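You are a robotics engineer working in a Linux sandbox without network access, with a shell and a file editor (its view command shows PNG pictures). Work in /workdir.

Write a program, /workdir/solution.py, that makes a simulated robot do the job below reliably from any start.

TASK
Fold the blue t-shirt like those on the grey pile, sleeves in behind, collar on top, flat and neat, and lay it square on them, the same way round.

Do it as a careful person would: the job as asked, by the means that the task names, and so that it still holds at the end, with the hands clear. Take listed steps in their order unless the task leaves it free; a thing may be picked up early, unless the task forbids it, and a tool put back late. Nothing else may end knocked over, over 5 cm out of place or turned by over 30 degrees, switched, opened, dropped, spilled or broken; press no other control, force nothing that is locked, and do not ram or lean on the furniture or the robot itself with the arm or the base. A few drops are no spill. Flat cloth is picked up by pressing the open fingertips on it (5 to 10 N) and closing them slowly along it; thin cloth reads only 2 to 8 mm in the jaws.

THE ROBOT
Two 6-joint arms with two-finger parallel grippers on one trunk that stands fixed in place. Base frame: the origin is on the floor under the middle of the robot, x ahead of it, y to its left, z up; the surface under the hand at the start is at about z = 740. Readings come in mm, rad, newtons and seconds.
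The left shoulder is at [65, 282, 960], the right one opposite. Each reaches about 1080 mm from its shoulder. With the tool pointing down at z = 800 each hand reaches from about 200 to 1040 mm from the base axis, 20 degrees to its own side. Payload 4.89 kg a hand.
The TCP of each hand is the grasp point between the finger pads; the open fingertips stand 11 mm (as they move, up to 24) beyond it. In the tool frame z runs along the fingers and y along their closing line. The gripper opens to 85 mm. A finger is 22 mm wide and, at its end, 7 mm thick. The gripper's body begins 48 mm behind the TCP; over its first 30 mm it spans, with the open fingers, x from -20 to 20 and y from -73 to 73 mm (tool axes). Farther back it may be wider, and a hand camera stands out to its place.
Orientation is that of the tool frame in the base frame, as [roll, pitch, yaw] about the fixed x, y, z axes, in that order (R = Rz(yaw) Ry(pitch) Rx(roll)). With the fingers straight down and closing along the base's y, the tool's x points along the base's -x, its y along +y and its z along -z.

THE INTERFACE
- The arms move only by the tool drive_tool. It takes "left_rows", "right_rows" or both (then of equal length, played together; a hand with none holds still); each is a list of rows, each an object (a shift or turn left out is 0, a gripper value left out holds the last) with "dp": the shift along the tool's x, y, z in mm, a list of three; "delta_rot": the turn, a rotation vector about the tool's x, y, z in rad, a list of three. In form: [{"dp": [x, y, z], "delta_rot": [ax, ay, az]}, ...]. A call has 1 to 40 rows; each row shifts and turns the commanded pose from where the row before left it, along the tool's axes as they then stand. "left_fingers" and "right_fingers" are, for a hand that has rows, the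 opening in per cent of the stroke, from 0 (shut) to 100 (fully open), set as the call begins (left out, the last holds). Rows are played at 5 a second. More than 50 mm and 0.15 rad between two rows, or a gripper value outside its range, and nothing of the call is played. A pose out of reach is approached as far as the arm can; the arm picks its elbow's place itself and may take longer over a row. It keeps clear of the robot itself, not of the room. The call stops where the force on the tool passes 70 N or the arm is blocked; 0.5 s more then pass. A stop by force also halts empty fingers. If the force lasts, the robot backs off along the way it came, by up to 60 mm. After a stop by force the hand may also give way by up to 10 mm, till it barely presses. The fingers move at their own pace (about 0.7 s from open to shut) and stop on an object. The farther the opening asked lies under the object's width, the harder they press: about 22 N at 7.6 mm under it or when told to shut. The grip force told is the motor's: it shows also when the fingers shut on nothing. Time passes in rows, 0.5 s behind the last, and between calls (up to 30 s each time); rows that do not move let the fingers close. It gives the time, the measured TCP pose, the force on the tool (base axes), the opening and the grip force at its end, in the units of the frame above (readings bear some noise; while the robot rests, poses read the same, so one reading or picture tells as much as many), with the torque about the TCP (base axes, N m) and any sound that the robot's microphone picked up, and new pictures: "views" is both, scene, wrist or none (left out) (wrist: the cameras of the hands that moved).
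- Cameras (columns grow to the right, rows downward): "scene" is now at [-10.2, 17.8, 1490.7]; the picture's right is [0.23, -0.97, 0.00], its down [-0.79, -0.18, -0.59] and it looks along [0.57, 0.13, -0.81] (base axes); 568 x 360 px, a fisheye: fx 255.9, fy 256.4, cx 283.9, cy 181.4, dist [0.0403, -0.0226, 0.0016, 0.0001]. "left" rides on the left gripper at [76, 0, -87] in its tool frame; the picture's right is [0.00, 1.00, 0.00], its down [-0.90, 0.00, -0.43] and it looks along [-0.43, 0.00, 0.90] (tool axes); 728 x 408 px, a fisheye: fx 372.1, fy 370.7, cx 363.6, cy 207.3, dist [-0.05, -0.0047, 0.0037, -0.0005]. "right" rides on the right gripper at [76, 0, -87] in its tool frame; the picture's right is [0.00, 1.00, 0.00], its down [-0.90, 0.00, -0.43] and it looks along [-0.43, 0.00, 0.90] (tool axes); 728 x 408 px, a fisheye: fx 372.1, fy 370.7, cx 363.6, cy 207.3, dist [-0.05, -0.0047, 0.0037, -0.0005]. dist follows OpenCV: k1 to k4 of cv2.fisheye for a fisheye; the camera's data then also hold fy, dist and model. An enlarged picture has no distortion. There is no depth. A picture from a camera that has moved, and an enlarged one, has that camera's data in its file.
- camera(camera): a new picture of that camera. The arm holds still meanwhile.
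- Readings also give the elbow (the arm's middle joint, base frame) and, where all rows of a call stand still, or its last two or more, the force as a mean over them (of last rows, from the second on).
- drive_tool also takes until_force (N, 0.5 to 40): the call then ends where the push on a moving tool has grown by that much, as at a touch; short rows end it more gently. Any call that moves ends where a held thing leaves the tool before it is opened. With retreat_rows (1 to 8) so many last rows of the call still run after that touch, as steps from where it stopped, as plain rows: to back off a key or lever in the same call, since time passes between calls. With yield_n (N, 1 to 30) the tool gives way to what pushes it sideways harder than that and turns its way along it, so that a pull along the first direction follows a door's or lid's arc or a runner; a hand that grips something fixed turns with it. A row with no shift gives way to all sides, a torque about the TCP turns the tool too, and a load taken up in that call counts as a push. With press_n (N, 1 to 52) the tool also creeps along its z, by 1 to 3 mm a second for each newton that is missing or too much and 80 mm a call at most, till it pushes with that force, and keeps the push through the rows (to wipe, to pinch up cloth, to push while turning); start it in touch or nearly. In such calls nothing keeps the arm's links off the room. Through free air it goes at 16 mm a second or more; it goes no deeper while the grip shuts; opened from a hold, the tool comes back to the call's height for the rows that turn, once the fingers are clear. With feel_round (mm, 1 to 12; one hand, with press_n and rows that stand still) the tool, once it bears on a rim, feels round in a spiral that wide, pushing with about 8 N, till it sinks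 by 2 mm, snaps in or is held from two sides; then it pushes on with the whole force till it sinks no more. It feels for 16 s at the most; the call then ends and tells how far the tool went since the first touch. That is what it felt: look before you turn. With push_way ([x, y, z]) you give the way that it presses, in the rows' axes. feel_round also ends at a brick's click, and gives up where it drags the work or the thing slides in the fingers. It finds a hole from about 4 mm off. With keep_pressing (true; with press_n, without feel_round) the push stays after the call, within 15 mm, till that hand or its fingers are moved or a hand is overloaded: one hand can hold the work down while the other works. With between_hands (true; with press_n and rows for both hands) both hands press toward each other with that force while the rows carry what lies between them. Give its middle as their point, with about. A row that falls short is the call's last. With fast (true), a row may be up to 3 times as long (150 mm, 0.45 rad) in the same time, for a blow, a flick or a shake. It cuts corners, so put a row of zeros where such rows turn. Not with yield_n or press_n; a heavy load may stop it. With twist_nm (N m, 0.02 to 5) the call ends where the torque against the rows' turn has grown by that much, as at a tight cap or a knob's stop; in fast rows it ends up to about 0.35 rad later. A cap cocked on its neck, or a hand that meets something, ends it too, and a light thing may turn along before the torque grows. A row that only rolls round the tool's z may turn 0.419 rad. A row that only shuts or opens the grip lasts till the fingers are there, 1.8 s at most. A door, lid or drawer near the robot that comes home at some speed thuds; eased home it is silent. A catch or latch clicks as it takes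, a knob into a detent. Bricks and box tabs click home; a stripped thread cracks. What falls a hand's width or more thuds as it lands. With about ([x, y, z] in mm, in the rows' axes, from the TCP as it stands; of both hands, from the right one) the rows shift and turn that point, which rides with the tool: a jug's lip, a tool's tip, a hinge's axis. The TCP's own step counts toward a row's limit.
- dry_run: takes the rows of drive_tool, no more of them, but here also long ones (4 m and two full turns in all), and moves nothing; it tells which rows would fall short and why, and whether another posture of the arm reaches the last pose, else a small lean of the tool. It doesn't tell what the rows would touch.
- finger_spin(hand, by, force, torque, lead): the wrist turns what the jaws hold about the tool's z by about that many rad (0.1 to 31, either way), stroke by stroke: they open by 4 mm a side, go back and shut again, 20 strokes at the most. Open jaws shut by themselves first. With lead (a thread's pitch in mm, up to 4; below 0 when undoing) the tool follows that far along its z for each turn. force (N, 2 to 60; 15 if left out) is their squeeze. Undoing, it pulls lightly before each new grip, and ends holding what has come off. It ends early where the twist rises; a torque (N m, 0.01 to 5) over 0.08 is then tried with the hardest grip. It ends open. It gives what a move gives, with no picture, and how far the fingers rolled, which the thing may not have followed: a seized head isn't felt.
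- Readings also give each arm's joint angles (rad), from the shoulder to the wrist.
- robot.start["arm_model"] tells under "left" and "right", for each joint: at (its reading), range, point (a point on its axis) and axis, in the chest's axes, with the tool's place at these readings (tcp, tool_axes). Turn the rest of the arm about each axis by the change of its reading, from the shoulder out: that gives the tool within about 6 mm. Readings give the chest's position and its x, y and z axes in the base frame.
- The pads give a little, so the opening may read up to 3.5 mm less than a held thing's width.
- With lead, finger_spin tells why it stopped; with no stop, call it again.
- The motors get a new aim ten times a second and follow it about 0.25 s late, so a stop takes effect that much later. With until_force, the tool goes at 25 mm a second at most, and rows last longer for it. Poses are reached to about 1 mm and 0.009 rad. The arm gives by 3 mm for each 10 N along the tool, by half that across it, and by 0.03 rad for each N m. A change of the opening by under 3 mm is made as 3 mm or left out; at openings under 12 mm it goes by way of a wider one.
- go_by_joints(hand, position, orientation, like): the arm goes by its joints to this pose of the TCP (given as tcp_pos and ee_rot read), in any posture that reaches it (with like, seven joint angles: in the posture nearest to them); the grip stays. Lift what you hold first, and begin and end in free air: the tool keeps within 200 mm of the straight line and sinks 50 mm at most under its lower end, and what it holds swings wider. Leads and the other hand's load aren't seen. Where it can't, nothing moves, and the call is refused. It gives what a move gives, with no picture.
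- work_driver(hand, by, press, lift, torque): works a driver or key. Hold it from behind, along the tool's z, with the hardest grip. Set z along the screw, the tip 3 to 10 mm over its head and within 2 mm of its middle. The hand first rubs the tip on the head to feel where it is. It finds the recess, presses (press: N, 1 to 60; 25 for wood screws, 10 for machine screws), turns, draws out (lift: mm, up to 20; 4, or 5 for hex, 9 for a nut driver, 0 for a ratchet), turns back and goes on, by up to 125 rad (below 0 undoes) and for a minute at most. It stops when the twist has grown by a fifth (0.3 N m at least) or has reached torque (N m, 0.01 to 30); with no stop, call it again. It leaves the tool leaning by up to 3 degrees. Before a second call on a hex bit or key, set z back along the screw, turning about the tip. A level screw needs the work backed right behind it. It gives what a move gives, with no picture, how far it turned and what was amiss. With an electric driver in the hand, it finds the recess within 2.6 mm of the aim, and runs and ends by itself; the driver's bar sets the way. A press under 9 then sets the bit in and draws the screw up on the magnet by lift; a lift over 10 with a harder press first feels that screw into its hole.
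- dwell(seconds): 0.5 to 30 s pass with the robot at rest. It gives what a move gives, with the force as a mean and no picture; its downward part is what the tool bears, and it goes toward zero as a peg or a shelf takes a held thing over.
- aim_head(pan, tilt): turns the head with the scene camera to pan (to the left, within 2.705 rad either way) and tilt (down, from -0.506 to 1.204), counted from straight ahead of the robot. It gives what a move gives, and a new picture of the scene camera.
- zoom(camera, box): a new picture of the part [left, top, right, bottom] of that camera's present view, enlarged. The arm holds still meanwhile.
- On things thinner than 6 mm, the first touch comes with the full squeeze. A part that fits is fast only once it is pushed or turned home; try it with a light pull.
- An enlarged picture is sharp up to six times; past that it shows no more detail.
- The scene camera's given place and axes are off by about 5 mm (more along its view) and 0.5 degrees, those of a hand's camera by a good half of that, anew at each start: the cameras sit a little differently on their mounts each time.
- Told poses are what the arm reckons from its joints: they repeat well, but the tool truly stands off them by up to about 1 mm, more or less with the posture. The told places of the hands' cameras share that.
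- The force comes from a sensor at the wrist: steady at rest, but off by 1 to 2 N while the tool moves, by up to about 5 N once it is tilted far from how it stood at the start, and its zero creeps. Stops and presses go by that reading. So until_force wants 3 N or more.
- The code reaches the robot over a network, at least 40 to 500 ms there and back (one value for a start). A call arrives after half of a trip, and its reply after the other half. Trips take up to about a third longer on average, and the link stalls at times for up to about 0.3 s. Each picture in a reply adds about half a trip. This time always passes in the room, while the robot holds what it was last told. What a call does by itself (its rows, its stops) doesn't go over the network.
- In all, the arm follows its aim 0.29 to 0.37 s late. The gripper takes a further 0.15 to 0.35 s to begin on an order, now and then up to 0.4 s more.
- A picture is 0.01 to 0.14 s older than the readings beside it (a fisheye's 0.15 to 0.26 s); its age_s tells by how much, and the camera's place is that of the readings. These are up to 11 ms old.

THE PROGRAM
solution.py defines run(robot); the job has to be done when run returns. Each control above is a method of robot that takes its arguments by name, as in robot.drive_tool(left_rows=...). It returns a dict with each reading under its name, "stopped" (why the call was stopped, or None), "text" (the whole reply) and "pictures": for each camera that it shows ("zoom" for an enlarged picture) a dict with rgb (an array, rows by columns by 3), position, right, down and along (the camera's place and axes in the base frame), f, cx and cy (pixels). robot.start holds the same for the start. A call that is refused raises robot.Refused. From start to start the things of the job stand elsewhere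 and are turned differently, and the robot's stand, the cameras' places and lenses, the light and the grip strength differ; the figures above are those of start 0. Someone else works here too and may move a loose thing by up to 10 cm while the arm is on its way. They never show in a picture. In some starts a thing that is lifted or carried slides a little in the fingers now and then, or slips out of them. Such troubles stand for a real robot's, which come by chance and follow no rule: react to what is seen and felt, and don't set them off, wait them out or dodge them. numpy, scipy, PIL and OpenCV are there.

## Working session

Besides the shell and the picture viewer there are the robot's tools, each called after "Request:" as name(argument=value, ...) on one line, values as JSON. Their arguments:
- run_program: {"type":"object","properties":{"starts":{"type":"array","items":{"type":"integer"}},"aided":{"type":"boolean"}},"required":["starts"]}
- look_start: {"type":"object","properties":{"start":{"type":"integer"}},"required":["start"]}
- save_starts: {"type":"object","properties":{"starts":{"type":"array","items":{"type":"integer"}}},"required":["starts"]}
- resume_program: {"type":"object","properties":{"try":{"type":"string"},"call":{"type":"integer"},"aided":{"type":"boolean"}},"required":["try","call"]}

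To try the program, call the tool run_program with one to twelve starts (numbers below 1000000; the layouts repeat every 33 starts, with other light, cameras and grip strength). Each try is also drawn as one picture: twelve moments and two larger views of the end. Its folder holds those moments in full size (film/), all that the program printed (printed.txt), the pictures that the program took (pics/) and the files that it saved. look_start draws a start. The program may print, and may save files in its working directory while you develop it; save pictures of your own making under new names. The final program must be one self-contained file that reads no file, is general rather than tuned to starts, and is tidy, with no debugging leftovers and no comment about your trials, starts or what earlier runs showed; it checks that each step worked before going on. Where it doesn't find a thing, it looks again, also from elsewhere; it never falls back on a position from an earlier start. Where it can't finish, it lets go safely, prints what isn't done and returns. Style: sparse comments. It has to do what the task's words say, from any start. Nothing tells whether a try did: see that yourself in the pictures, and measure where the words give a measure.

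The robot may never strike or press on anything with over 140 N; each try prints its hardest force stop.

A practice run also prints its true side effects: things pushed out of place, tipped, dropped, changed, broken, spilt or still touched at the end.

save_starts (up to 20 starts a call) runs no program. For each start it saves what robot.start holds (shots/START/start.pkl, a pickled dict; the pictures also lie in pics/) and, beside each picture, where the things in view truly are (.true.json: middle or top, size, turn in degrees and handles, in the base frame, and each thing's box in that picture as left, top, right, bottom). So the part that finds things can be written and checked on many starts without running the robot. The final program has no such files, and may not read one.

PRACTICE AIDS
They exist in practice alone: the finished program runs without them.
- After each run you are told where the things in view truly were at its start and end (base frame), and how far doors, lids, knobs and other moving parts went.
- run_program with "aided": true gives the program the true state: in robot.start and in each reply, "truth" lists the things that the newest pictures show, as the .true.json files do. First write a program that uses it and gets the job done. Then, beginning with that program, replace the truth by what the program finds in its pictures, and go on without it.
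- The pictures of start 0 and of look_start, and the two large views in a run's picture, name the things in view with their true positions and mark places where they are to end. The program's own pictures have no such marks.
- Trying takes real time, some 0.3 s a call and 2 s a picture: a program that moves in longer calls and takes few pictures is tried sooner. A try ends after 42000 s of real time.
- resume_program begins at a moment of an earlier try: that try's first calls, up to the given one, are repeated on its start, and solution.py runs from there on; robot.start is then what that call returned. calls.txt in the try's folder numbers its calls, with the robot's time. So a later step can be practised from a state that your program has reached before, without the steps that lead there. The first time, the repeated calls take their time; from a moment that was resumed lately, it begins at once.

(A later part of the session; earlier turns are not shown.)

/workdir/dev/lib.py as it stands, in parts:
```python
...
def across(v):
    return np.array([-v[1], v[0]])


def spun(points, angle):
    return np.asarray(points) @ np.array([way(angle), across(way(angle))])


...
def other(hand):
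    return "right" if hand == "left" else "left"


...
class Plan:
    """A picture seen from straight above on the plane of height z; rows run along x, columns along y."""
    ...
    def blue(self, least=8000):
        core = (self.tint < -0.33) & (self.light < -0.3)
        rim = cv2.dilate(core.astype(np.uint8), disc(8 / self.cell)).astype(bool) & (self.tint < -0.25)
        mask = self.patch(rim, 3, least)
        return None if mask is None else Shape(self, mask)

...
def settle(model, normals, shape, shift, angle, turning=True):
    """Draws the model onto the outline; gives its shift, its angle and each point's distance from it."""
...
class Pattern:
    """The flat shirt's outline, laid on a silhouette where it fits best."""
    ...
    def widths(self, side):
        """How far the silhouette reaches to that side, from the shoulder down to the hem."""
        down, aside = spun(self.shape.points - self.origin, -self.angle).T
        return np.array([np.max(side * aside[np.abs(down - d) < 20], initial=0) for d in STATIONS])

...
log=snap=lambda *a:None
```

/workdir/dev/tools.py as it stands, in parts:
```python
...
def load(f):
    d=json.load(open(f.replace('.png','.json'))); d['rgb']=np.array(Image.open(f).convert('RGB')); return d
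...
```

```bash
cd /workdir/runs && for d in 023_start30 025_start44; do grep -B12 -A1 "! stopped in row" $d/log.txt | grep -v "    T" | cut -c1-200; echo; done; grep -A16 "#74" 025_start50/log.txt | grep -v "    T" | cut -c1-200; cat 025_start44/printed.txt | tail -5
```

```text
#20 drive_tool {'left_rows': 2, 'right_rows': 2, 'left_fingers': 0, 'right_fingers': 0} real 43/552 clock 38.8
    left [656.1, 453.0, 768.2] F [1.0, -0.9, 3.6] w 4.8 g 25.7
    right [741.9, 102.9, 773.8] F [1.8, 0.0, 6.8] w 7.6 g 23.9
   lay 1 492 [951.69 194.39] [ 987.67 -404.53] back 540 lean 0.0 0.6 0.0 0.6 0.0 0.2 0.2 0.2
#21 drive_tool {'left_rows': 10, 'right_rows': 10, 'fast': True} real 158/711 clock 44.1
    left [419.6, 30.2, 1411.2] F [-0.1, -0.1, -1.3] w 4.8 g 25.8
    right [446.5, -295.3, 1406.1] F [-0.5, -0.2, -0.7] w 6.8 g 22.1
#22 drive_tool {'left_rows': 22, 'right_rows': 22, 'until_force': 3.0} real 71/782 clock 46.6
    left [418.2, 63.4, 1410.9] F [-0.2, -1.3, -0.9] w 4.8 g 25.4
    right [448.1, -328.2, 1406.4] F [-0.2, 0.6, -0.9] w 6.8 g 21.2
    ! stopped in row 4 (left hand): the force on the tool changed by as much as was asked; the commanded pose now lies on the row's line, as far along as the tool got
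--
SNAP 7 fit error [0. 0.]
   merit 0.19 area 110
   lay 1 204 [1013.59  309.23] [1059.77 -459.38] back 560 lean 0.0 0.4 0.0 0.4 0.0 0.3 0.3 0.6
#44 drive_tool {'left_rows': 7, 'right_rows': 7, 'views': 'wrist', 'left_fingers': 49.41, 'right_fingers': 49.41, 'fast': True} real 3/1578 clock 108.1
    left [809.7, 904.9, 972.8] F [0.1, -0.2, 0.4] w 42.4 g 0.0
    right [699.0, 173.0, 976.0] F [-0.1, 0.2, 0.0] w 41.6 g 0.1
   tip [-4.91 -3.69]
   tip [-0.71  5.13]
#45 drive_tool {'left_rows': 4, 'right_rows': 4, 'fast': True} real 9/1587 clock 109.8
    left [809.3, 904.8, 831.2] F [-0.3, -0.8, 5.1] w 42.8 g 0.9
    right [697.6, 182.5, 834.5] F [0.7, 0.0, -0.6] w 41.6 g 0.1
    ! stopped in row 4 (left hand): the force on the tool passed its limit at 146 N (the readings are from after the stop); the commanded pose is now the measured one
--
#61 drive_tool {'left_rows': 2, 'right_rows': 2, 'left_fingers': 0, 'right_fingers': 0} real 31/2025 clock 145.9
    left [713.1, 956.9, 763.7] F [-0.3, 0.2, 2.6] w 4.8 g 25.4
    right [699.5, 239.6, 765.5] F [0.2, 0.6, 1.1] w 4.0 g 26.1
   lay 1 421 [1029.77  259.23] [ 983.59 -509.38] back 470 lean 0.0 0.4 0.0 0.4 0.0 0.4 0.3 0.4
#62 drive_tool {'left_rows': 11, 'right_rows': 11, 'fast': True} real 127/2153 clock 150.9
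    left [558.5, 252.0, 1285.8] F [-0.2, -0.4, -0.9] w 4.8 g 25.7
    right [516.0, -433.1, 1282.7] F [-0.2, 0.3, -1.3] w 4.0 g 25.5
#63 drive_tool {'left_rows': 8, 'right_rows': 8, 'until_force': 3.0} real 54/2207 clock 154.3
    left [562.1, 304.2, 1283.4] F [-0.1, -1.9, -0.8] w 4.8 g 25.8
    right [509.4, -488.3, 1282.0] F [0.2, 2.2, -1.0] w 4.0 g 25.8
    ! stopped in row 7 (right hand): the force on the tool changed by as much as was asked; the commanded pose now lies on the row's line, as far along as the tool got
--
#72 drive_tool {'left_rows': 2, 'right_rows': 2, 'right_fingers': 0, 'left_fingers': 0} real 32/2506 clock 175.8
    left [970.2, 266.0, 767.8] F [0.6, -0.5, 4.9] w 4.4 g 26.1
    right [694.5, -187.8, 805.3] F [0.7, 1.5, 3.2] w 3.6 g 26.2
   lay 1.0 83 [1013.68  615.85] [951.68  14.  ] back 590 lean 0.0 0.0 0.0 0.0 0.0 0.2 0.3 0.4
#73 drive_tool {'left_rows': 11, 'right_rows': 11, 'fast': True} real 78/2584 clock 179.8
    left [429.9, 635.1, 1316.9] F [0.1, 0.0, -0.7] w 4.0 g 25.8
    right [368.6, 119.3, 1311.6] F [0.0, 0.1, -0.6] w 3.6 g 26.2
#74 drive_tool {'left_rows': 7, 'right_rows': 7, 'until_force': 3.0} real 53/2638 clock 183.1
    left [430.7, 684.7, 1314.7] F [-0.2, -2.3, -1.0] w 4.0 g 25.9
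    right [364.8, 67.6, 1314.5] F [0.5, 2.4, -0.5] w 3.6 g 26.1
    ! stopped in row 6 (right hand): the force on the tool changed by as much as was asked; the commanded pose now lies on the row's line, as far along as the tool got
--
#83 drive_tool {'left_rows': 2, 'right_rows': 2, 'right_fingers': 0, 'left_fingers': 0} real 30/2925 clock 203.9
    left [613.3, 569.2, 766.1] F [0.8, 0.6, 2.6] w 3.2 g 26.2
    right [686.2, -17.5, 766.1] F [1.6, 0.8, 2.6] w 3.2 g 25.9
   lay 1.0 147 [1016.16  595.46] [954.2   14.39] back 625 lean 0.0 0.0 0.0 0.0 0.0 0.2 0.3 0.4
#84 drive_tool {'left_rows': 9, 'right_rows': 9, 'fast': True} real 63/2988 clock 207.4
    left [395.9, 650.3, 1349.0] F [0.0, -0.3, -0.5] w 3.2 g 26.0
    right [335.6, 89.6, 1349.6] F [0.3, 0.3, -0.7] w 3.2 g 25.9
#85 drive_tool {'left_rows': 5, 'right_rows': 5, 'until_force': 3.0} real 39/3027 clock 210.1
    left [397.8, 688.0, 1348.7] F [-0.6, -2.3, -0.3] w 3.2 g 25.7
    right [330.7, 55.0, 1349.4] F [0.6, 2.2, -0.6] w 3.2 g 26.0
    ! stopped in row 4 (right hand): the force on the tool changed by as much as was asked; the commanded pose now lies on the row's line, as far along as the tool got
--
#94 drive_tool {'left_rows': 2, 'right_rows': 2, 'right_fingers': 0, 'left_fingers': 0} real 26/3290 clock 228.8
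    left [611.6, 622.9, 766.3] F [0.3, 0.3, 2.6] w 3.2 g 25.2
    right [644.3, 39.4, 766.2] F [1.3, 0.2, 3.5] w 4.0 g 25.5
   lay 1.0 145 [1016.21  596.39] [954.15  13.46] back 625 lean 0.0 0.0 0.0 0.0 0.0 0.2 0.3 0.4
#95 drive_tool {'left_rows': 8, 'right_rows': 8, 'fast': True} real 44/3335 clock 231.2
    left [395.0, 651.1, 1347.8] F [-0.6, -0.5, -0.5] w 3.2 g 26.5
    right [334.5, 88.3, 1348.6] F [-0.2, 0.8, 0.2] w 4.0 g 25.7
#96 drive_tool {'left_rows': 5, 'right_rows': 5, 'until_force': 3.0} real 28/3363 clock 233.5
    left [396.6, 678.7, 1350.1] F [-0.7, -2.0, -0.8] w 3.2 g 25.5
    right [330.8, 64.9, 1349.3] F [0.3, 2.6, -0.6] w 4.0 g 26.0
    ! stopped in row 4 (right hand): the force on the tool changed by as much as was asked; the commanded pose now lies on the row's line, as far along as the tool got

#32 drive_tool {'left_rows': 2, 'right_rows': 2, 'left_fingers': 0, 'right_fingers': 0} real 49/1680 clock 75.6
    left [524.9, 491.8, 769.0] F [0.2, -1.0, 1.5] w 3.5 g 26.8
    right [498.1, -192.5, 764.7] F [-0.8, -0.6, 0.8] w 4.1 g 27.3
   lay 1 -7 [862.51 323.81] [ 862.51 -446.19] back 560 lean 0.0 0.0 0.0 0.0 0.0 0.0 0.0 0.0
#33 drive_tool {'left_rows': 8, 'right_rows': 8, 'fast': True} real 105/1785 clock 79.0
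    left [306.0, 274.4, 1285.4] F [-0.5, -0.9, -0.5] w 3.5 g 26.7
    right [301.8, -396.1, 1283.0] F [0.1, 0.8, -0.8] w 4.1 g 26.8
#34 drive_tool {'left_rows': 8, 'right_rows': 8, 'until_force': 4.0} real 87/1872 clock 82.4
    left [303.6, 326.3, 1284.0] F [0.2, -4.3, -0.4] w 3.5 g 27.0
    right [302.4, -448.6, 1283.8] F [-0.3, 3.8, -0.6] w 4.3 g 26.7
    ! stopped in row 6 (right hand): the force on the tool changed by as much as was asked; the commanded pose now lies on the row's line, as far along as the tool got
--
#43 drive_tool {'left_rows': 2, 'right_rows': 2, 'right_fingers': 0, 'left_fingers': 0} real 67/2378 clock 107.4
    left [872.3, 347.0, 767.6] F [0.3, 0.0, 2.9] w 3.5 g 26.5
    right [528.4, 40.6, 767.2] F [0.9, -0.4, 2.5] w 5.1 g 3.0
   lay 1.0 -16 [824.51 405.61] [ 797.51 -187.98] back 561 lean 0.0 0.0 0.0 0.0 0.0 0.0 0.0 0.0
#44 drive_tool {'left_rows': 10, 'right_rows': 10, 'fast': True} real 118/2497 clock 111.2
    left [264.1, 353.5, 1351.2] F [-0.1, -0.5, -0.6] w 3.5 g 26.5
    right [242.9, -83.6, 1348.9] F [-0.3, 0.2, -0.7] w 3.5 g 25.9
#45 drive_tool {'left_rows': 11, 'right_rows': 11, 'until_force': 4.0} real 110/2607 clock 114.7
    left [265.3, 408.4, 1350.0] F [-0.1, -3.2, -0.7] w 3.5 g 27.3
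    right [239.6, -140.0, 1348.5] F [0.2, 3.2, -0.7] w 3.5 g 26.5
    ! stopped in row 6 (left hand): the force on the tool changed by as much as was asked; the commanded pose now lies on the row's line, as far along as the tool got
--
#54 drive_tool {'left_rows': 2, 'right_rows': 2, 'right_fingers': 0, 'left_fingers': 0} real 52/3218 clock 137.2
    left [830.9, 273.8, 768.0] F [-0.9, -0.3, 3.0] w 7.3 g 23.9
    right [790.5, -219.4, 767.8] F [0.5, 0.9, 3.3] w 4.9 g 26.5
   lay 1.0 -16 [824.51 377.95] [ 762.51 -220.32] back 544 lean 0.0 0.0 0.0 0.0 0.0 0.0 0.0 0.0
#55 drive_tool {'left_rows': 10, 'right_rows': 10, 'fast': True} real 134/3352 clock 141.0
    left [278.0, 368.7, 1312.3] F [0.1, -1.0, -0.3] w 7.3 g 24.5
    right [232.3, -99.9, 1315.2] F [-0.5, -0.2, -0.6] w 4.9 g 26.8
#56 drive_tool {'left_rows': 9, 'right_rows': 9, 'until_force': 4.0} real 66/3418 clock 143.4
    left [280.4, 396.6, 1314.2] F [0.0, -3.3, -0.2] w 7.3 g 23.6
    right [229.3, -126.4, 1314.7] F [0.4, 3.2, -0.3] w 4.9 g 27.2
    ! stopped in row 4 (right hand): the force on the tool changed by as much as was asked; the commanded pose now lies on the row's line, as far along as the tool got
--
#65 drive_tool {'left_rows': 4, 'right_rows': 4, 'press_n': 9.0, 'right_fingers': 0, 'left_fingers': 0} real 88/3782 clock 163.4
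    left [487.5, 347.7, 765.9] F [0.8, -0.6, 10.2] w 4.1 g 3.9
    right [442.6, -219.9, 766.6] F [0.2, -0.8, 11.0] w 4.3 g 6.9
#66 drive_tool {'left_rows': 2, 'right_rows': 2, 'right_fingers': 0, 'left_fingers': 0} real 49/3831 clock 164.7
    left [485.5, 347.8, 766.7] F [0.7, -0.1, 1.6] w 3.5 g 3.6
    right [441.0, -219.8, 766.9] F [0.4, -0.1, 3.2] w 4.1 g 6.5
   lay -1.0 -7 [390.51 364.98] [ 417.51 -227.35] back 595 lean 0.9 1.2 0.9 1.2 0.0 0.0 0.0 0.0
#67 drive_tool {'left_rows': 10, 'right_rows': 10, 'fast': True} real 101/3932 clock 167.8
    left [952.9, 366.7, 1329.5] F [-2.5, -0.7, -2.4] w 3.5 g 3.2
    right [974.8, -182.6, 1319.7] F [-13.6, -2.6, 3.1] w 4.1 g 5.6
    ! stopped in row 10 (right hand): the force on the tool passed its limit at 168 N (the readings are from after the stop); the commanded pose is now the measured one
--
#85 drive_tool {'left_rows': 2, 'right_rows': 2, 'left_fingers': 0, 'right_fingers': 0} real 28/5100 clock 219.9
    left [548.2, 494.3, 766.4] F [0.1, 0.2, 2.5] w 2.7 g 11.2
    right [497.0, -199.1, 768.9] F [-0.4, -0.2, 1.6] w 5.9 g 4.9
   lay 1 -7 [817.51 433.81] [ 817.51 -336.19] back 560 lean 0.0 0.0 0.0 0.0 0.0 0.0 0.0 0.0
#86 drive_tool {'left_rows': 8, 'right_rows': 8, 'fast': True} real 58/5158 clock 223.2
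    left [257.2, 386.0, 1283.1] F [0.0, -0.6, -0.6] w 2.7 g 11.0
    right [259.2, -287.4, 1284.0] F [-0.4, 0.8, -0.7] w 5.7 g 5.0
#87 drive_tool {'left_rows': 8, 'right_rows': 8, 'until_force': 4.0} real 114/5272 clock 227.5
    left [258.4, 460.7, 1282.9] F [0.3, -3.7, -0.6] w 2.7 g 10.9
    right [258.7, -363.2, 1283.3] F [0.6, 3.4, -1.1] w 5.7 g 4.0
    ! stopped in row 8 (left hand): the force on the tool changed by as much as was asked; the commanded pose now lies on the row's line, as far along as the tool got
--
#95 drive_tool {'left_rows': 4, 'right_rows': 4, 'press_n': 9.0, 'right_fingers': 0, 'left_fingers': 0} real 129/5654 clock 247.7
    left [877.3, 314.0, 764.9] F [0.1, -0.1, 9.5] w 4.9 g 26.7
    right [481.3, -72.2, 766.9] F [0.7, -0.9, 9.3] w 4.1 g 26.9
#96 drive_tool {'left_rows': 2, 'right_rows': 2, 'right_fingers': 0, 'left_fingers': 0} real 52/5705 clock 248.9
    left [877.6, 313.2, 765.0] F [-0.5, 0.4, 2.7] w 4.9 g 26.8
    right [480.8, -72.3, 767.1] F [0.9, -0.1, 1.6] w 4.1 g 26.6
   lay -1.0 -7 [390.51 365.56] [ 417.51 -227.94] back 595 lean 0.9 1.2 0.9 1.2 0.0 0.0 0.0 0.0
#97 drive_tool {'left_rows': 10, 'right_rows': 10, 'fast': True} real 128/5833 clock 252.1
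    left [963.2, 360.3, 1331.8] F [-3.0, -0.8, -2.9] w 4.3 g 26.9
    right [974.9, -166.3, 1325.3] F [-4.9, -1.4, 1.4] w 3.5 g 26.3
    ! stopped in row 10 (right hand): the force on the tool passed its limit at 136 N (the readings are from after the stop); the commanded pose is now the measured one
--
#114 drive_tool {'left_rows': 2, 'right_rows': 2, 'left_fingers': 0, 'right_fingers': 0} real 76/6869 clock 305.5
    left [418.0, 429.0, 767.1] F [-0.5, -0.3, 1.2] w 2.7 g 27.2
    right [488.9, -203.4, 768.6] F [-0.6, 0.4, 1.6] w 7.6 g 18.6
   lay 1 -7 [862.51 403.81] [ 862.51 -366.19] back 560 lean 0.0 0.0 0.0 0.0 0.0 0.0 0.0 0.0
#115 drive_tool {'left_rows': 7, 'right_rows': 7, 'fast': True} real 65/6934 clock 307.9
    left [303.9, 326.2, 1282.6] F [0.3, -0.6, -0.7] w 2.7 g 26.5
    right [301.7, -288.7, 1282.6] F [0.0, 0.7, -1.4] w 7.3 g 18.4
#116 drive_tool {'left_rows': 11, 'right_rows': 11, 'until_force': 4.0} real 86/7020 clock 311.6
    left [302.3, 386.8, 1285.1] F [0.2, -3.7, -0.9] w 2.7 g 26.8
    right [302.5, -349.0, 1284.4] F [0.4, 3.9, -1.1] w 7.3 g 17.8
    ! stopped in row 7 (left hand): the force on the tool changed by as much as was asked; the commanded pose now lies on the row's line, as far along as the tool got
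--
#132 drive_tool {'left_rows': 2, 'right_rows': 2, 'left_fingers': 0, 'right_fingers': 0} real 30/8182 clock 362.3
    left [403.5, 500.6, 768.1] F [0.0, 0.3, 1.0] w 4.9 g 3.6
    right [474.2, -213.8, 767.9] F [0.1, 0.3, -0.4] w 3.5 g 6.9
   lay 1 -7 [862.51 403.81] [ 862.51 -366.19] back 560 lean 0.0 0.0 0.0 0.0 0.0 0.0 0.0 0.0
#133 drive_tool {'left_rows': 7, 'right_rows': 7, 'fast': True} real 62/8244 clock 365.5
    left [302.1, 367.0, 1284.0] F [-0.7, -0.9, -0.8] w 4.9 g 2.9
    right [304.0, -327.2, 1285.9] F [0.1, 0.8, -0.4] w 3.5 g 7.5
#134 drive_tool {'left_rows': 8, 'right_rows': 8, 'until_force': 4.0} real 64/8308 clock 369.8
    left [302.9, 442.0, 1283.3] F [0.5, -4.0, -0.4] w 4.9 g 3.0
    right [302.9, -405.2, 1282.3] F [0.2, 4.0, -1.0] w 3.5 g 7.4
    ! stopped in row 8 (left hand): the force on the tool changed by as much as was asked; the commanded pose now lies on the row's line, as far along as the tool got
--
#143 drive_tool {'left_rows': 2, 'right_rows': 2, 'left_fingers': 0, 'right_fingers': 0} real 97/9015 clock 396.2
    left [484.5, 1.3, 766.3] F [0.0, -0.3, 2.4] w 3.2 g 26.5
    right [898.7, -343.1, 768.6] F [1.2, 1.1, 4.2] w 4.3 g 27.0
   lay 1.0 -16 [797.51 334.55] [ 824.51 -256.92] back 561 lean 0.0 0.0 0.0 0.0 0.0 0.0 0.0 0.0
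#144 drive_tool {'left_rows': 11, 'right_rows': 11, 'fast': True} real 129/9144 clock 400.3
    left [243.1, 273.5, 1350.5] F [-0.1, -0.8, -0.3] w 3.2 g 26.7
    right [266.2, -246.5, 1350.8] F [0.1, 0.6, -1.0] w 4.3 g 26.9
#145 drive_tool {'left_rows': 7, 'right_rows': 7, 'until_force': 4.0} real 72/9216 clock 403.5
    left [239.2, 320.3, 1349.4] F [0.6, -4.5, -0.3] w 3.2 g 26.9
    right [265.2, -294.5, 1349.6] F [-0.5, 3.5, -1.3] w 4.3 g 26.4
    ! stopped in row 5 (right hand): the force on the tool changed by as much as was asked; the commanded pose now lies on the row's line, as far along as the tool got

#74 drive_tool {'left_rows': 4, 'right_rows': 4, 'press_n': 9.0, 'left_fingers': 0, 'right_fingers': 0} real 57/3134 clock 168.5
    left [358.2, 361.9, 766.7] F [-0.4, -2.1, 1.6] w 4.1 g 22.7
    right [357.0, -304.9, 764.2] F [1.0, 0.0, 1.1] w 4.3 g 22.9
    ! stopped in row 4 (right hand): the force on the tool passed its limit at 104 N (the readings are from after the stop); the commanded pose is now the measured one
AGAIN stopped in row 4 (right hand): the force on the tool passed its limit at 104 N (the readings are from after the stop); the commanded pose is now the measured one
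#75 drive_tool {'left_rows': 10, 'right_rows': 10, 'views': 'scene', 'right_fingers': 70.59, 'left_fingers': 70.59, 'fast': True} real 52/3186 clock 169.8
    left [357.9, 361.9, 765.8] F [-2.5, -0.7, 5.4] w 9.6 g 0.0
    right [356.7, -305.0, 764.4] F [-0.6, -0.2, 0.3] w 22.9 g 0.0
    ! stopped in row 1 (left hand): the force on the tool passed its limit at 70 N (the readings are from after the stop); the commanded pose is now the measured one
#76 drive_tool {'right_rows': 5, 'fast': True} real 68/3254 clock 171.8
    right [380.4, -330.2, 1268.8] F [0.1, 0.0, 0.6] w 59.7 g 0.0
#77 drive_tool {'left_rows': 5, 'fast': True} real 66/3320 clock 173.7
    left [419.7, 380.0, 1269.7] F [0.0, -0.2, -1.6] w 5.2 g 3.4
END the shirt could not be folded neatly snaps 19
```

```bash
cd /workdir/dev && cat > first.py <<'E'
"""first.py runs: pinch place on the cloth against the fold that came of it"""
import sys,re,ast; from tools import *; import lib as S
def shape(d,k):
    v=pickle.load(open(f'{d}/v{k:02d}.pkl','rb')); s=int(d.split('start')[1])%33
    sc=S.Plan(v['scene'],(XE[s]+12,-1100),(XE[s]+720,1100),743,4.0).blue()
    lo,hi=sc.inside.min(0)-70,sc.inside.max(0)+70
    return S.Plan(v['zoom'],(max(lo[0],XE[s]+12),lo[1]),hi,743).blue(),XE[s]+12,v
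def neck(p):
    m=(p.MODEL[:,0]<40)&(np.abs(p.MODEL[:,1])<110)
    sh,_,g=S.settle(p.MODEL[m],p.NORMALS[m],p.shape,p.origin,p.angle,False)
    return S.spun(sh-p.origin,-p.angle),np.mean(g<9)
if __name__=='__main__':
  for run in sys.argv[1:]:
    for d in sorted(glob.glob(f'/workdir/runs/{run}_start*'),key=lambda d:int(d.split('start')[1])):
        cur=None;k=0;press=False
        for l in open(d+'/log.txt'):
            m=re.match(r'SNAP (\d+) fit',l)
            if m:
                k=int(m[1])
                if cur and len(cur['p'])==2 and k==cur['k']+1:
                    a,n,va=shape(d,cur['k']); b,_,vb=shape(d,k); pa,pb=S.Pattern(a,n),S.Pattern(b,n); s=cur['side']
                    top=cur['top']; hem=S.other(top); e=vb['error']-va['error']
                    P={h:S.spun(cur['p'][h]-e-pa.origin,-pa.angle) for h in S.HANDS}
                    na,qa=neck(pa); nb,qb=neck(pb); w=pb.widths(s); wo=pb.widths(-s); wa=pa.widths(s)
                    print(d.split('/')[-1][:3],d.split('start')[1].rjust(2),'go',cur['going'],'pinch %d neck-rel %d (%.1f) hem %d edge-rel %d'%(s*P[top][1],s*(P[top][1]-na[1]),qa,s*P[hem][1],245-wa[-1]+s*P[hem][1]),
                      '-> sh %d neck-rel %d (%.1f) mid %d hem %d edge-rel %d'%(w[0],w[0]-s*nb[1],qb,w[7],w[-1],w[-1]+wo[-1]-245),'w',cur['w'][top],cur['w'][hem],'back',cur.get('back'))
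                cur=None
            m=re.match(r'   side (\S+) flip (\S+) top (\S+) going (\S+) (.*)',l)
            if m: cur=dict(side=int(m[1]),top=m[3],going=m[4][:-2].rjust(2),k=k,p={},w={}) if ast.literal_eval(m[5])[1][1]<200 else None
            if l.startswith('#'): press='press_n' in l and "_fingers': 0" in l
            if l.startswith('   lay') and cur: cur['back']=l.split('back')[1].split()[0]
            m=re.match(r'    (left|right) (\[.*?\]) F .* w (\S+)',l)
            if m and cur and press: cur['p'][m[1]]=np.array(eval(m[2])[:2]); cur['w'][m[1]]=m[3]
E
python first.py 023 025 2>&1 | tail -30
```

```text
023  0 go  1 pinch 144 neck-rel 135 (1.0) hem 145 edge-rel 131 -> sh 109 neck-rel 122 (0.8) mid 100 hem 110 edge-rel 117 w 6.1 4.0 back 435
023  0 go -1 pinch 142 neck-rel 128 (0.8) hem 146 edge-rel 140 -> sh 113 neck-rel 122 (1.0) mid 111 hem 118 edge-rel 117 w 3.6 3.6 back 465
023  1 go -1 pinch 140 neck-rel 123 (1.0) hem 148 edge-rel 141 -> sh 124 neck-rel 123 (0.9) mid 111 hem 115 edge-rel 118 w 5.8 6.1 back 525
023  2 go  1 pinch 141 neck-rel 128 (1.0) hem 145 edge-rel 139 -> sh 129 neck-rel 132 (1.0) mid 109 hem 138 edge-rel 143 w 4.4 4.4 back 446
023  4 go -1 pinch 139 neck-rel 140 (1.0) hem 150 edge-rel 144 -> sh 144 neck-rel 146 (1.0) mid 135 hem 131 edge-rel 147 w 4.7 3.7 back 555
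023  6 go -1 pinch 143 neck-rel 138 (1.0) hem 147 edge-rel 146 -> sh 135 neck-rel 128 (0.9) mid 121 hem 127 edge-rel 129 w 5.2 5.2 back 555
023  8 go  1 pinch 146 neck-rel 137 (1.0) hem 144 edge-rel 139 -> sh 120 neck-rel 131 (1.0) mid 120 hem 133 edge-rel 134 w 6.4 6.4 back 496
023  9 go -1 pinch 142 neck-rel 132 (0.9) hem 146 edge-rel 139 -> sh 116 neck-rel 130 (1.0) mid 106 hem 108 edge-rel 107 w 3.9 6.4 back 585
023  9 go  1 pinch 145 neck-rel 131 (1.0) hem 145 edge-rel 147 -> sh 272 neck-rel 276 (0.4) mid 273 hem 86 edge-rel -40 w 3.7 3.9 back 585
023 13 go  1 pinch 148 neck-rel 143 (1.0) hem 142 edge-rel 134 -> sh 159 neck-rel 160 (1.0) mid 130 hem 133 edge-rel 139 w 3.2 5.6 back 585
023 13 go -1 pinch 141 neck-rel 139 (1.0) hem 147 edge-rel 141 -> sh 133 neck-rel 133 (1.0) mid 129 hem 131 edge-rel 131 w 4.8 4.1 back 525
023 14 go  1 pinch 142 neck-rel 139 (1.0) hem 147 edge-rel 141 -> sh 146 neck-rel 150 (1.0) mid 127 hem 131 edge-rel 133 w 4.9 4.1 back 499
023 30 go -1 pinch 147 neck-rel 136 (0.6) hem 142 edge-rel 141 -> sh 126 neck-rel 123 (0.8) mid 120 hem 113 edge-rel 119 w 4.8 4.4 back 405
025 36 go -1 pinch 151 neck-rel 126 (1.0) hem 150 edge-rel 144 -> sh 102 neck-rel 113 (1.0) mid 92 hem 131 edge-rel 135 w 4.3 5.5 back 440
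025 36 go  1 pinch 153 neck-rel 142 (1.0) hem 146 edge-rel 142 -> sh 132 neck-rel 151 (1.0) mid 124 hem 142 edge-rel 140 w 4.8 6.0 back 590
025 40 go -1 pinch 155 neck-rel 140 (1.0) hem 146 edge-rel 146 -> sh 127 neck-rel 125 (1.0) mid 111 hem 140 edge-rel 138 w 3.6 4.4 back 500
025 43 go  1 pinch 145 neck-rel 142 (1.0) hem 156 edge-rel 141 -> sh 132 neck-rel 136 (1.0) mid 125 hem 127 edge-rel 127 w 6.1 6.1 back 451
025 44 go -1 pinch 149 neck-rel 147 (1.0) hem 149 edge-rel 148 -> sh 152 neck-rel 145 (0.7) mid 131 hem 149 edge-rel 151 w 5.1 3.5 back 590
025 48 go  1 pinch 149 neck-rel 143 (1.0) hem 151 edge-rel 146 -> sh 157 neck-rel 157 (1.0) mid 142 hem 141 edge-rel 143 w 5.7 7.1 back 590
025 48 go  1 pinch 150 neck-rel 150 (1.0) hem 150 edge-rel 138 -> sh 149 neck-rel 153 (1.0) mid 132 hem 151 edge-rel 155 w 6.7 4.0 back 590
025 50 go -1 pinch 146 neck-rel 137 (1.0) hem 152 edge-rel 146 -> sh 130 neck-rel 135 (1.0) mid 117 hem 119 edge-rel 121 w 6.4 4.1 back 530
025 52 go  1 pinch 152 neck-rel 148 (1.0) hem 147 edge-rel 140 -> sh 163 neck-rel 169 (1.0) mid 144 hem 133 edge-rel 133 w 5.5 4.8 back 509
025 55 go -1 pinch 147 neck-rel 154 (0.9) hem 151 edge-rel 150 -> sh 152 neck-rel 155 (1.0) mid 142 hem 136 edge-rel 143 w 4.7 4.3 back 560
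025 57 go -1 pinch 146 neck-rel 144 (1.0) hem 152 edge-rel 148 -> sh 141 neck-rel 144 (1.0) mid 133 hem 133 edge-rel 138 w 4.4 3.6 back 500
025 60 go -1 pinch 147 neck-rel 147 (1.0) hem 152 edge-rel 218 -> sh 138 neck-rel 144 (1.0) mid 145 hem 174 edge-rel 130 w 5.6 4.4 back 590
025 60 go -1 pinch 147 neck-rel 140 (1.0) hem 151 edge-rel 150 -> sh 137 neck-rel 135 (0.9) mid 129 hem 146 edge-rel 156 w 3.2 2.8 back 590
025 64 go  1 pinch 155 neck-rel 134 (1.0) hem 147 edge-rel 145 -> sh 138 neck-rel 140 (1.0) mid 107 hem 145 edge-rel 143 w 3.6 5.9 back 590
```

```bash
cd /workdir/dev && cat cor.py; python cor.py 025 43 48 55 57 40 50 | cut -c1-220; python -c "
import json;print(json.dumps(json.load(open('/workdir/shots/0/pics/000_scene.true.json')))[:1500])"
```

```text
"""cor.py run starts: true corners in the folded shirt's frame at each 'folded' line"""
import sys,re,ast,numpy as np
for s in sys.argv[2:]:
    T=None; print('==',s)
    for l in open(f'/workdir/runs/{sys.argv[1]}_start{s}/log.txt'):
        if l.startswith('    T '): T=np.array(ast.literal_eval(l[6:l.index(' neck')]))[:,:2]; N=np.array(ast.literal_eval(l[l.index('neck')+5:l.index(' open')]))[:2]; top=l.split()[-1]
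        m=re.match(r'   folded \[(.*?)\] \[(.*?)\] size (\d+) (\d+) ext (\d+)',l)
        if m:
            c=np.array(m[2].split(),float); a=np.array([-c[1],c[0]]); q=np.c_[(T-N)@a,-(T-N)@c].round().astype(int)
            print(m[3],m[4],'ext',m[5],'hem',q[:2].tolist(),'sep',q[1,0]-q[0,0],'sleeves',q[2:].tolist(),'top',top)
== 43
252 693 ext 260 hem [[26, 674], [-42, 666]] sep -68 sleeves [[68, 120], [-18, 129]] top 770.0
277 375 ext 299 hem [[68, 62], [-45, 67]] sep -113 sleeves [[15, 80], [-10, 116]] top 776.0
280 364 ext 307 hem [[30, 29], [-61, 32]] sep -91 sleeves [[9, 55], [-18, 94]] top 814.0
281 364 ext 307 hem [[30, 29], [-61, 32]] sep -91 sleeves [[9, 55], [-18, 94]] top 814.0
286 360 ext 322 hem [[15, 23], [-50, 22]] sep -65 sleeves [[-2, 49], [-26, 87]] top 813.0
286 359 ext 323 hem [[15, 23], [-50, 22]] sep -65 sleeves [[-2, 49], [-26, 87]] top 813.0
294 352 ext 331 hem [[12, 8], [-60, 8]] sep -72 sleeves [[-18, 32], [-22, 83]] top 821.0
== 48
263 694 ext 274 hem [[58, 670], [-24, 664]] sep -82 sleeves [[81, 119], [-7, 132]] top 769.0
272 367 ext 285 hem [[94, 44], [-23, 80]] sep -117 sleeves [[20, 78], [42, 113]] top 780.0
== 55
263 694 ext 277 hem [[-11, 679], [-74, 662]] sep -63 sleeves [[24, 114], [-88, 138]] top 769.0
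285 374 ext 306 hem [[33, 36], [-99, 91]] sep -132 sleeves [[-13, 106], [-79, 93]] top 778.0
281 363 ext 312 hem [[-2, 17], [-76, 61]] sep -74 sleeves [[-29, 83], [-76, 93]] top 814.0
== 57
253 682 ext 266 hem [[77, 664], [0, 667]] sep -77 sleeves [[82, 122], [-20, 125]] top 769.0
281 384 ext 302 hem [[88, 93], [-29, 64]] sep -117 sleeves [[64, 80], [34, 118]] top 782.0
285 374 ext 306 hem [[67, 86], [-18, 50]] sep -85 sleeves [[60, 71], [19, 107]] top 813.0
== 40
256 677 ext 267 hem [[47, 667], [-26, 661]] sep -73 sleeves [[73, 105], [-58, 128]] top 770.0
265 379 ext 291 hem [[41, 88], [-30, 101]] sep -71 sleeves [[50, 104], [-51, 104]] top 779.0
268 378 ext 291 hem [[42, 84], [-30, 97]] sep -72 sleeves [[49, 100], [-51, 103]] top 781.0
267 379 ext 291 hem [[42, 84], [-30, 97]] sep -72 sleeves [[49, 100], [-51, 103]] top 781.0
269 379 ext 291 hem [[42, 84], [-30, 97]] sep -72 sleeves [[49, 100], [-51, 103]] top 781.0
== 50
261 674 ext 278 hem [[85, 669], [-14, 666]] sep -99 sleeves [[85, 114], [-41, 121]] top 769.0
287 387 ext 308 hem [[108, 106], [-29, 85]] sep -137 sleeves [[69, 90], [36, 111]] top 781.0
{"time_s": 0.0, "things": [{"name": "blue work t-shirt", "centre": [500.0, 47.0, 779.0], "corners": [[386.0, -38.0, 745.0], [577.0, -55.0, 787.0], [638.0, 87.0, 743.0], [367.0, 143.0, 753.0]], "top_z": 852.0, "own_corners": [[369.0, 63.0, 742.0], [451.0, 56.0, 742.0], [502.0, -23.0, 741.0], [397.0, 149.0, 741.0]], "lies_open": 0.14, "neck": [621.0, 62.0, 742.0], "box": [270, 152, 342, 226]}, {"name": "folded work t-shirt", "centre": [472.0, -472.0, 769.0], "size": [286.0, 372.0, 20.0], "yaw": -101.0, "tilt": 0, "foot_top_z": [760.0, 779.0], "box": [404, 178, 482, 285]}, {"name": "folded work t-shirt", "centre": [488.0, -469.0, 749.0], "size": [286.0, 372.0, 20.0], "yaw":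 -104.0, "tilt": 0, "foot_top_z": [736.0, 762.0], "box": [399, 178, 476, 285]}]}
```

```bash
cd /workdir/dev && cat > second.py <<'E'
"""second.py runs: tuck pinch against its result, relative to the neck"""
from first import *
R=[]
for run in sys.argv[1:]:
    for d in sorted(glob.glob(f'/workdir/runs/{run}_start*'),key=lambda d:int(d.split('start')[1])):
        cur=None;k=0;press=False
        for l in open(d+'/log.txt'):
            m=re.match(r'SNAP (\d+) fit',l)
            if m:
                k=int(m[1])
                if cur and len(cur['p'])==2 and k==cur['k']+1:
                    a,n,va=shape(d,cur['k']); b,_,vb=shape(d,k); pa=S.Pattern(a,n); pb=S.Pattern(b,n,pa)
                    s=min((1,-1),key=lambda s:pa.widths(s).sum()); e=vb['error']-va['error']
                    P=sorted((S.spun(p-e-pa.origin,-pa.angle) for p in cur['p'].values()),key=lambda p:p[0])
                    na,qa=neck(pa); nb,qb=neck(pb); f0,f1,g1=pa.widths(s),pb.widths(s),pb.widths(-s)
                    far=int(np.sign(s*S.across(pa.down)[0]))
                    r=[far,f0[0]-s*na[1],f1[0]-s*nb[1],-s*(P[0][1]-na[1]),g1[0]+s*nb[1],f0[0]-s*P[0][1],f1[0]+g1[0],f0[7]-s*(P[0][1]+P[1][1])/2,f1[7]+g1[7],f0[-1]-s*P[1][1],f1[-1]+g1[-1]]; R.append(r)
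                    print(d.split('/')[-1][:3],d.split('start')[1].rjust(2),'first far %2d: %d -> %d  second pinch %d -> %d | width sh %d -> %d mid %d -> %d hem %d -> %d'%tuple(r),'(%.1f %.1f)'%(qa,qb))
                cur=None
            if l.startswith('   tuck'): cur=dict(k=k,p={})
            if l.startswith('#'): press='press_n' in l and "_fingers': 0" in l
            m=re.match(r'    (left|right) (\[.*?\]) F .* w (\S+)',l)
            if m and cur and press: cur['p'][m[1]]=np.array(eval(m[2])[:2])
R=np.array(R)
for f in (1,-1):
    D=(R[:,2::2]-R[:,1::2])[R[:,0]==f]; print(f,D.mean(0),D.std(0))
E
python second.py 023 025 2>&1 | tail -30
```

```text
023  0 first far -1: 122 -> 122  second pinch 142 -> 140 | width sh 264 -> 262 mid 255 -> 257 hem 256 -> 260 (1.0 1.0)
023  1 first far -1: 123 -> 137  second pinch 139 -> 135 | width sh 263 -> 273 mid 254 -> 256 hem 262 -> 268 (0.9 1.0)
023  2 first far  1: 132 -> 133  second pinch 140 -> 139 | width sh 273 -> 273 mid 248 -> 248 hem 272 -> 268 (1.0 1.0)
023  4 first far -1: 146 -> 147  second pinch 129 -> 128 | width sh 275 -> 275 mid 266 -> 272 hem 261 -> 282 (1.0 1.0)
023  6 first far -1: 128 -> 134  second pinch 147 -> 153 | width sh 275 -> 287 mid 260 -> 260 hem 264 -> 272 (0.9 0.9)
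023  8 first far  1: 131 -> 131  second pinch 136 -> 124 | width sh 267 -> 255 mid 261 -> 254 hem 266 -> 252 (1.0 1.0)
023 13 first far -1: 133 -> 141  second pinch 137 -> 154 | width sh 270 -> 295 mid 264 -> 276 hem 262 -> 276 (1.0 1.0)
023 14 first far  1: 150 -> 147  second pinch 125 -> 115 | width sh 276 -> 263 mid 260 -> 248 hem 268 -> 250 (1.0 1.0)
023 30 first far -1: 123 -> 134  second pinch 142 -> 145 | width sh 265 -> 280 mid 261 -> 265 hem 256 -> 265 (0.8 1.0)
025 40 first far -1: 125 -> 127  second pinch 139 -> 140 | width sh 264 -> 268 mid 242 -> 254 hem 264 -> 260 (1.0 1.0)
025 43 first far  1: 136 -> 132  second pinch 119 -> 123 | width sh 256 -> 256 mid 251 -> 250 hem 254 -> 258 (1.0 1.0)
025 44 first far -1: 145 -> 147  second pinch 121 -> 125 | width sh 267 -> 272 mid 249 -> 244 hem 270 -> 275 (0.7 0.9)
025 48 first far  1: 157 -> 154  second pinch 116 -> 117 | width sh 274 -> 271 mid 259 -> 262 hem 258 -> 264 (1.0 1.0)
025 48 first far  1: 153 -> 150  second pinch 114 -> 115 | width sh 268 -> 266 mid 250 -> 240 hem 267 -> 264 (1.0 1.0)
025 50 first far -1: 135 -> 147  second pinch 130 -> 132 | width sh 265 -> 279 mid 250 -> 262 hem 250 -> 268 (1.0 1.0)
025 52 first far  1: 169 -> 172  second pinch 107 -> 101 | width sh 276 -> 274 mid 264 -> 258 hem 260 -> 270 (1.0 1.0)
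025 55 first far -1: 155 -> 160  second pinch 115 -> 114 | width sh 271 -> 275 mid 261 -> 255 hem 255 -> 274 (1.0 1.0)
025 57 first far -1: 144 -> 152  second pinch 121 -> 113 | width sh 265 -> 265 mid 256 -> 254 hem 255 -> 256 (1.0 0.9)
025 60 first far -1: 135 -> 148  second pinch 125 -> 124 | width sh 261 -> 272 mid 250 -> 246 hem 265 -> 275 (0.9 0.9)
025 64 first far  1: 140 -> 147  second pinch 127 -> 121 | width sh 267 -> 268 mid 235 -> 242 hem 271 -> 262 (1.0 1.0)
1 [-0.42 -3.54 -3.96 -3.34 -3.86] [3.65 4.99 5.   6.14 9.14]
-1 [6.96 1.24 8.2  2.66 9.3 ] [4.65 5.92 7.34 6.48 7.48]
```

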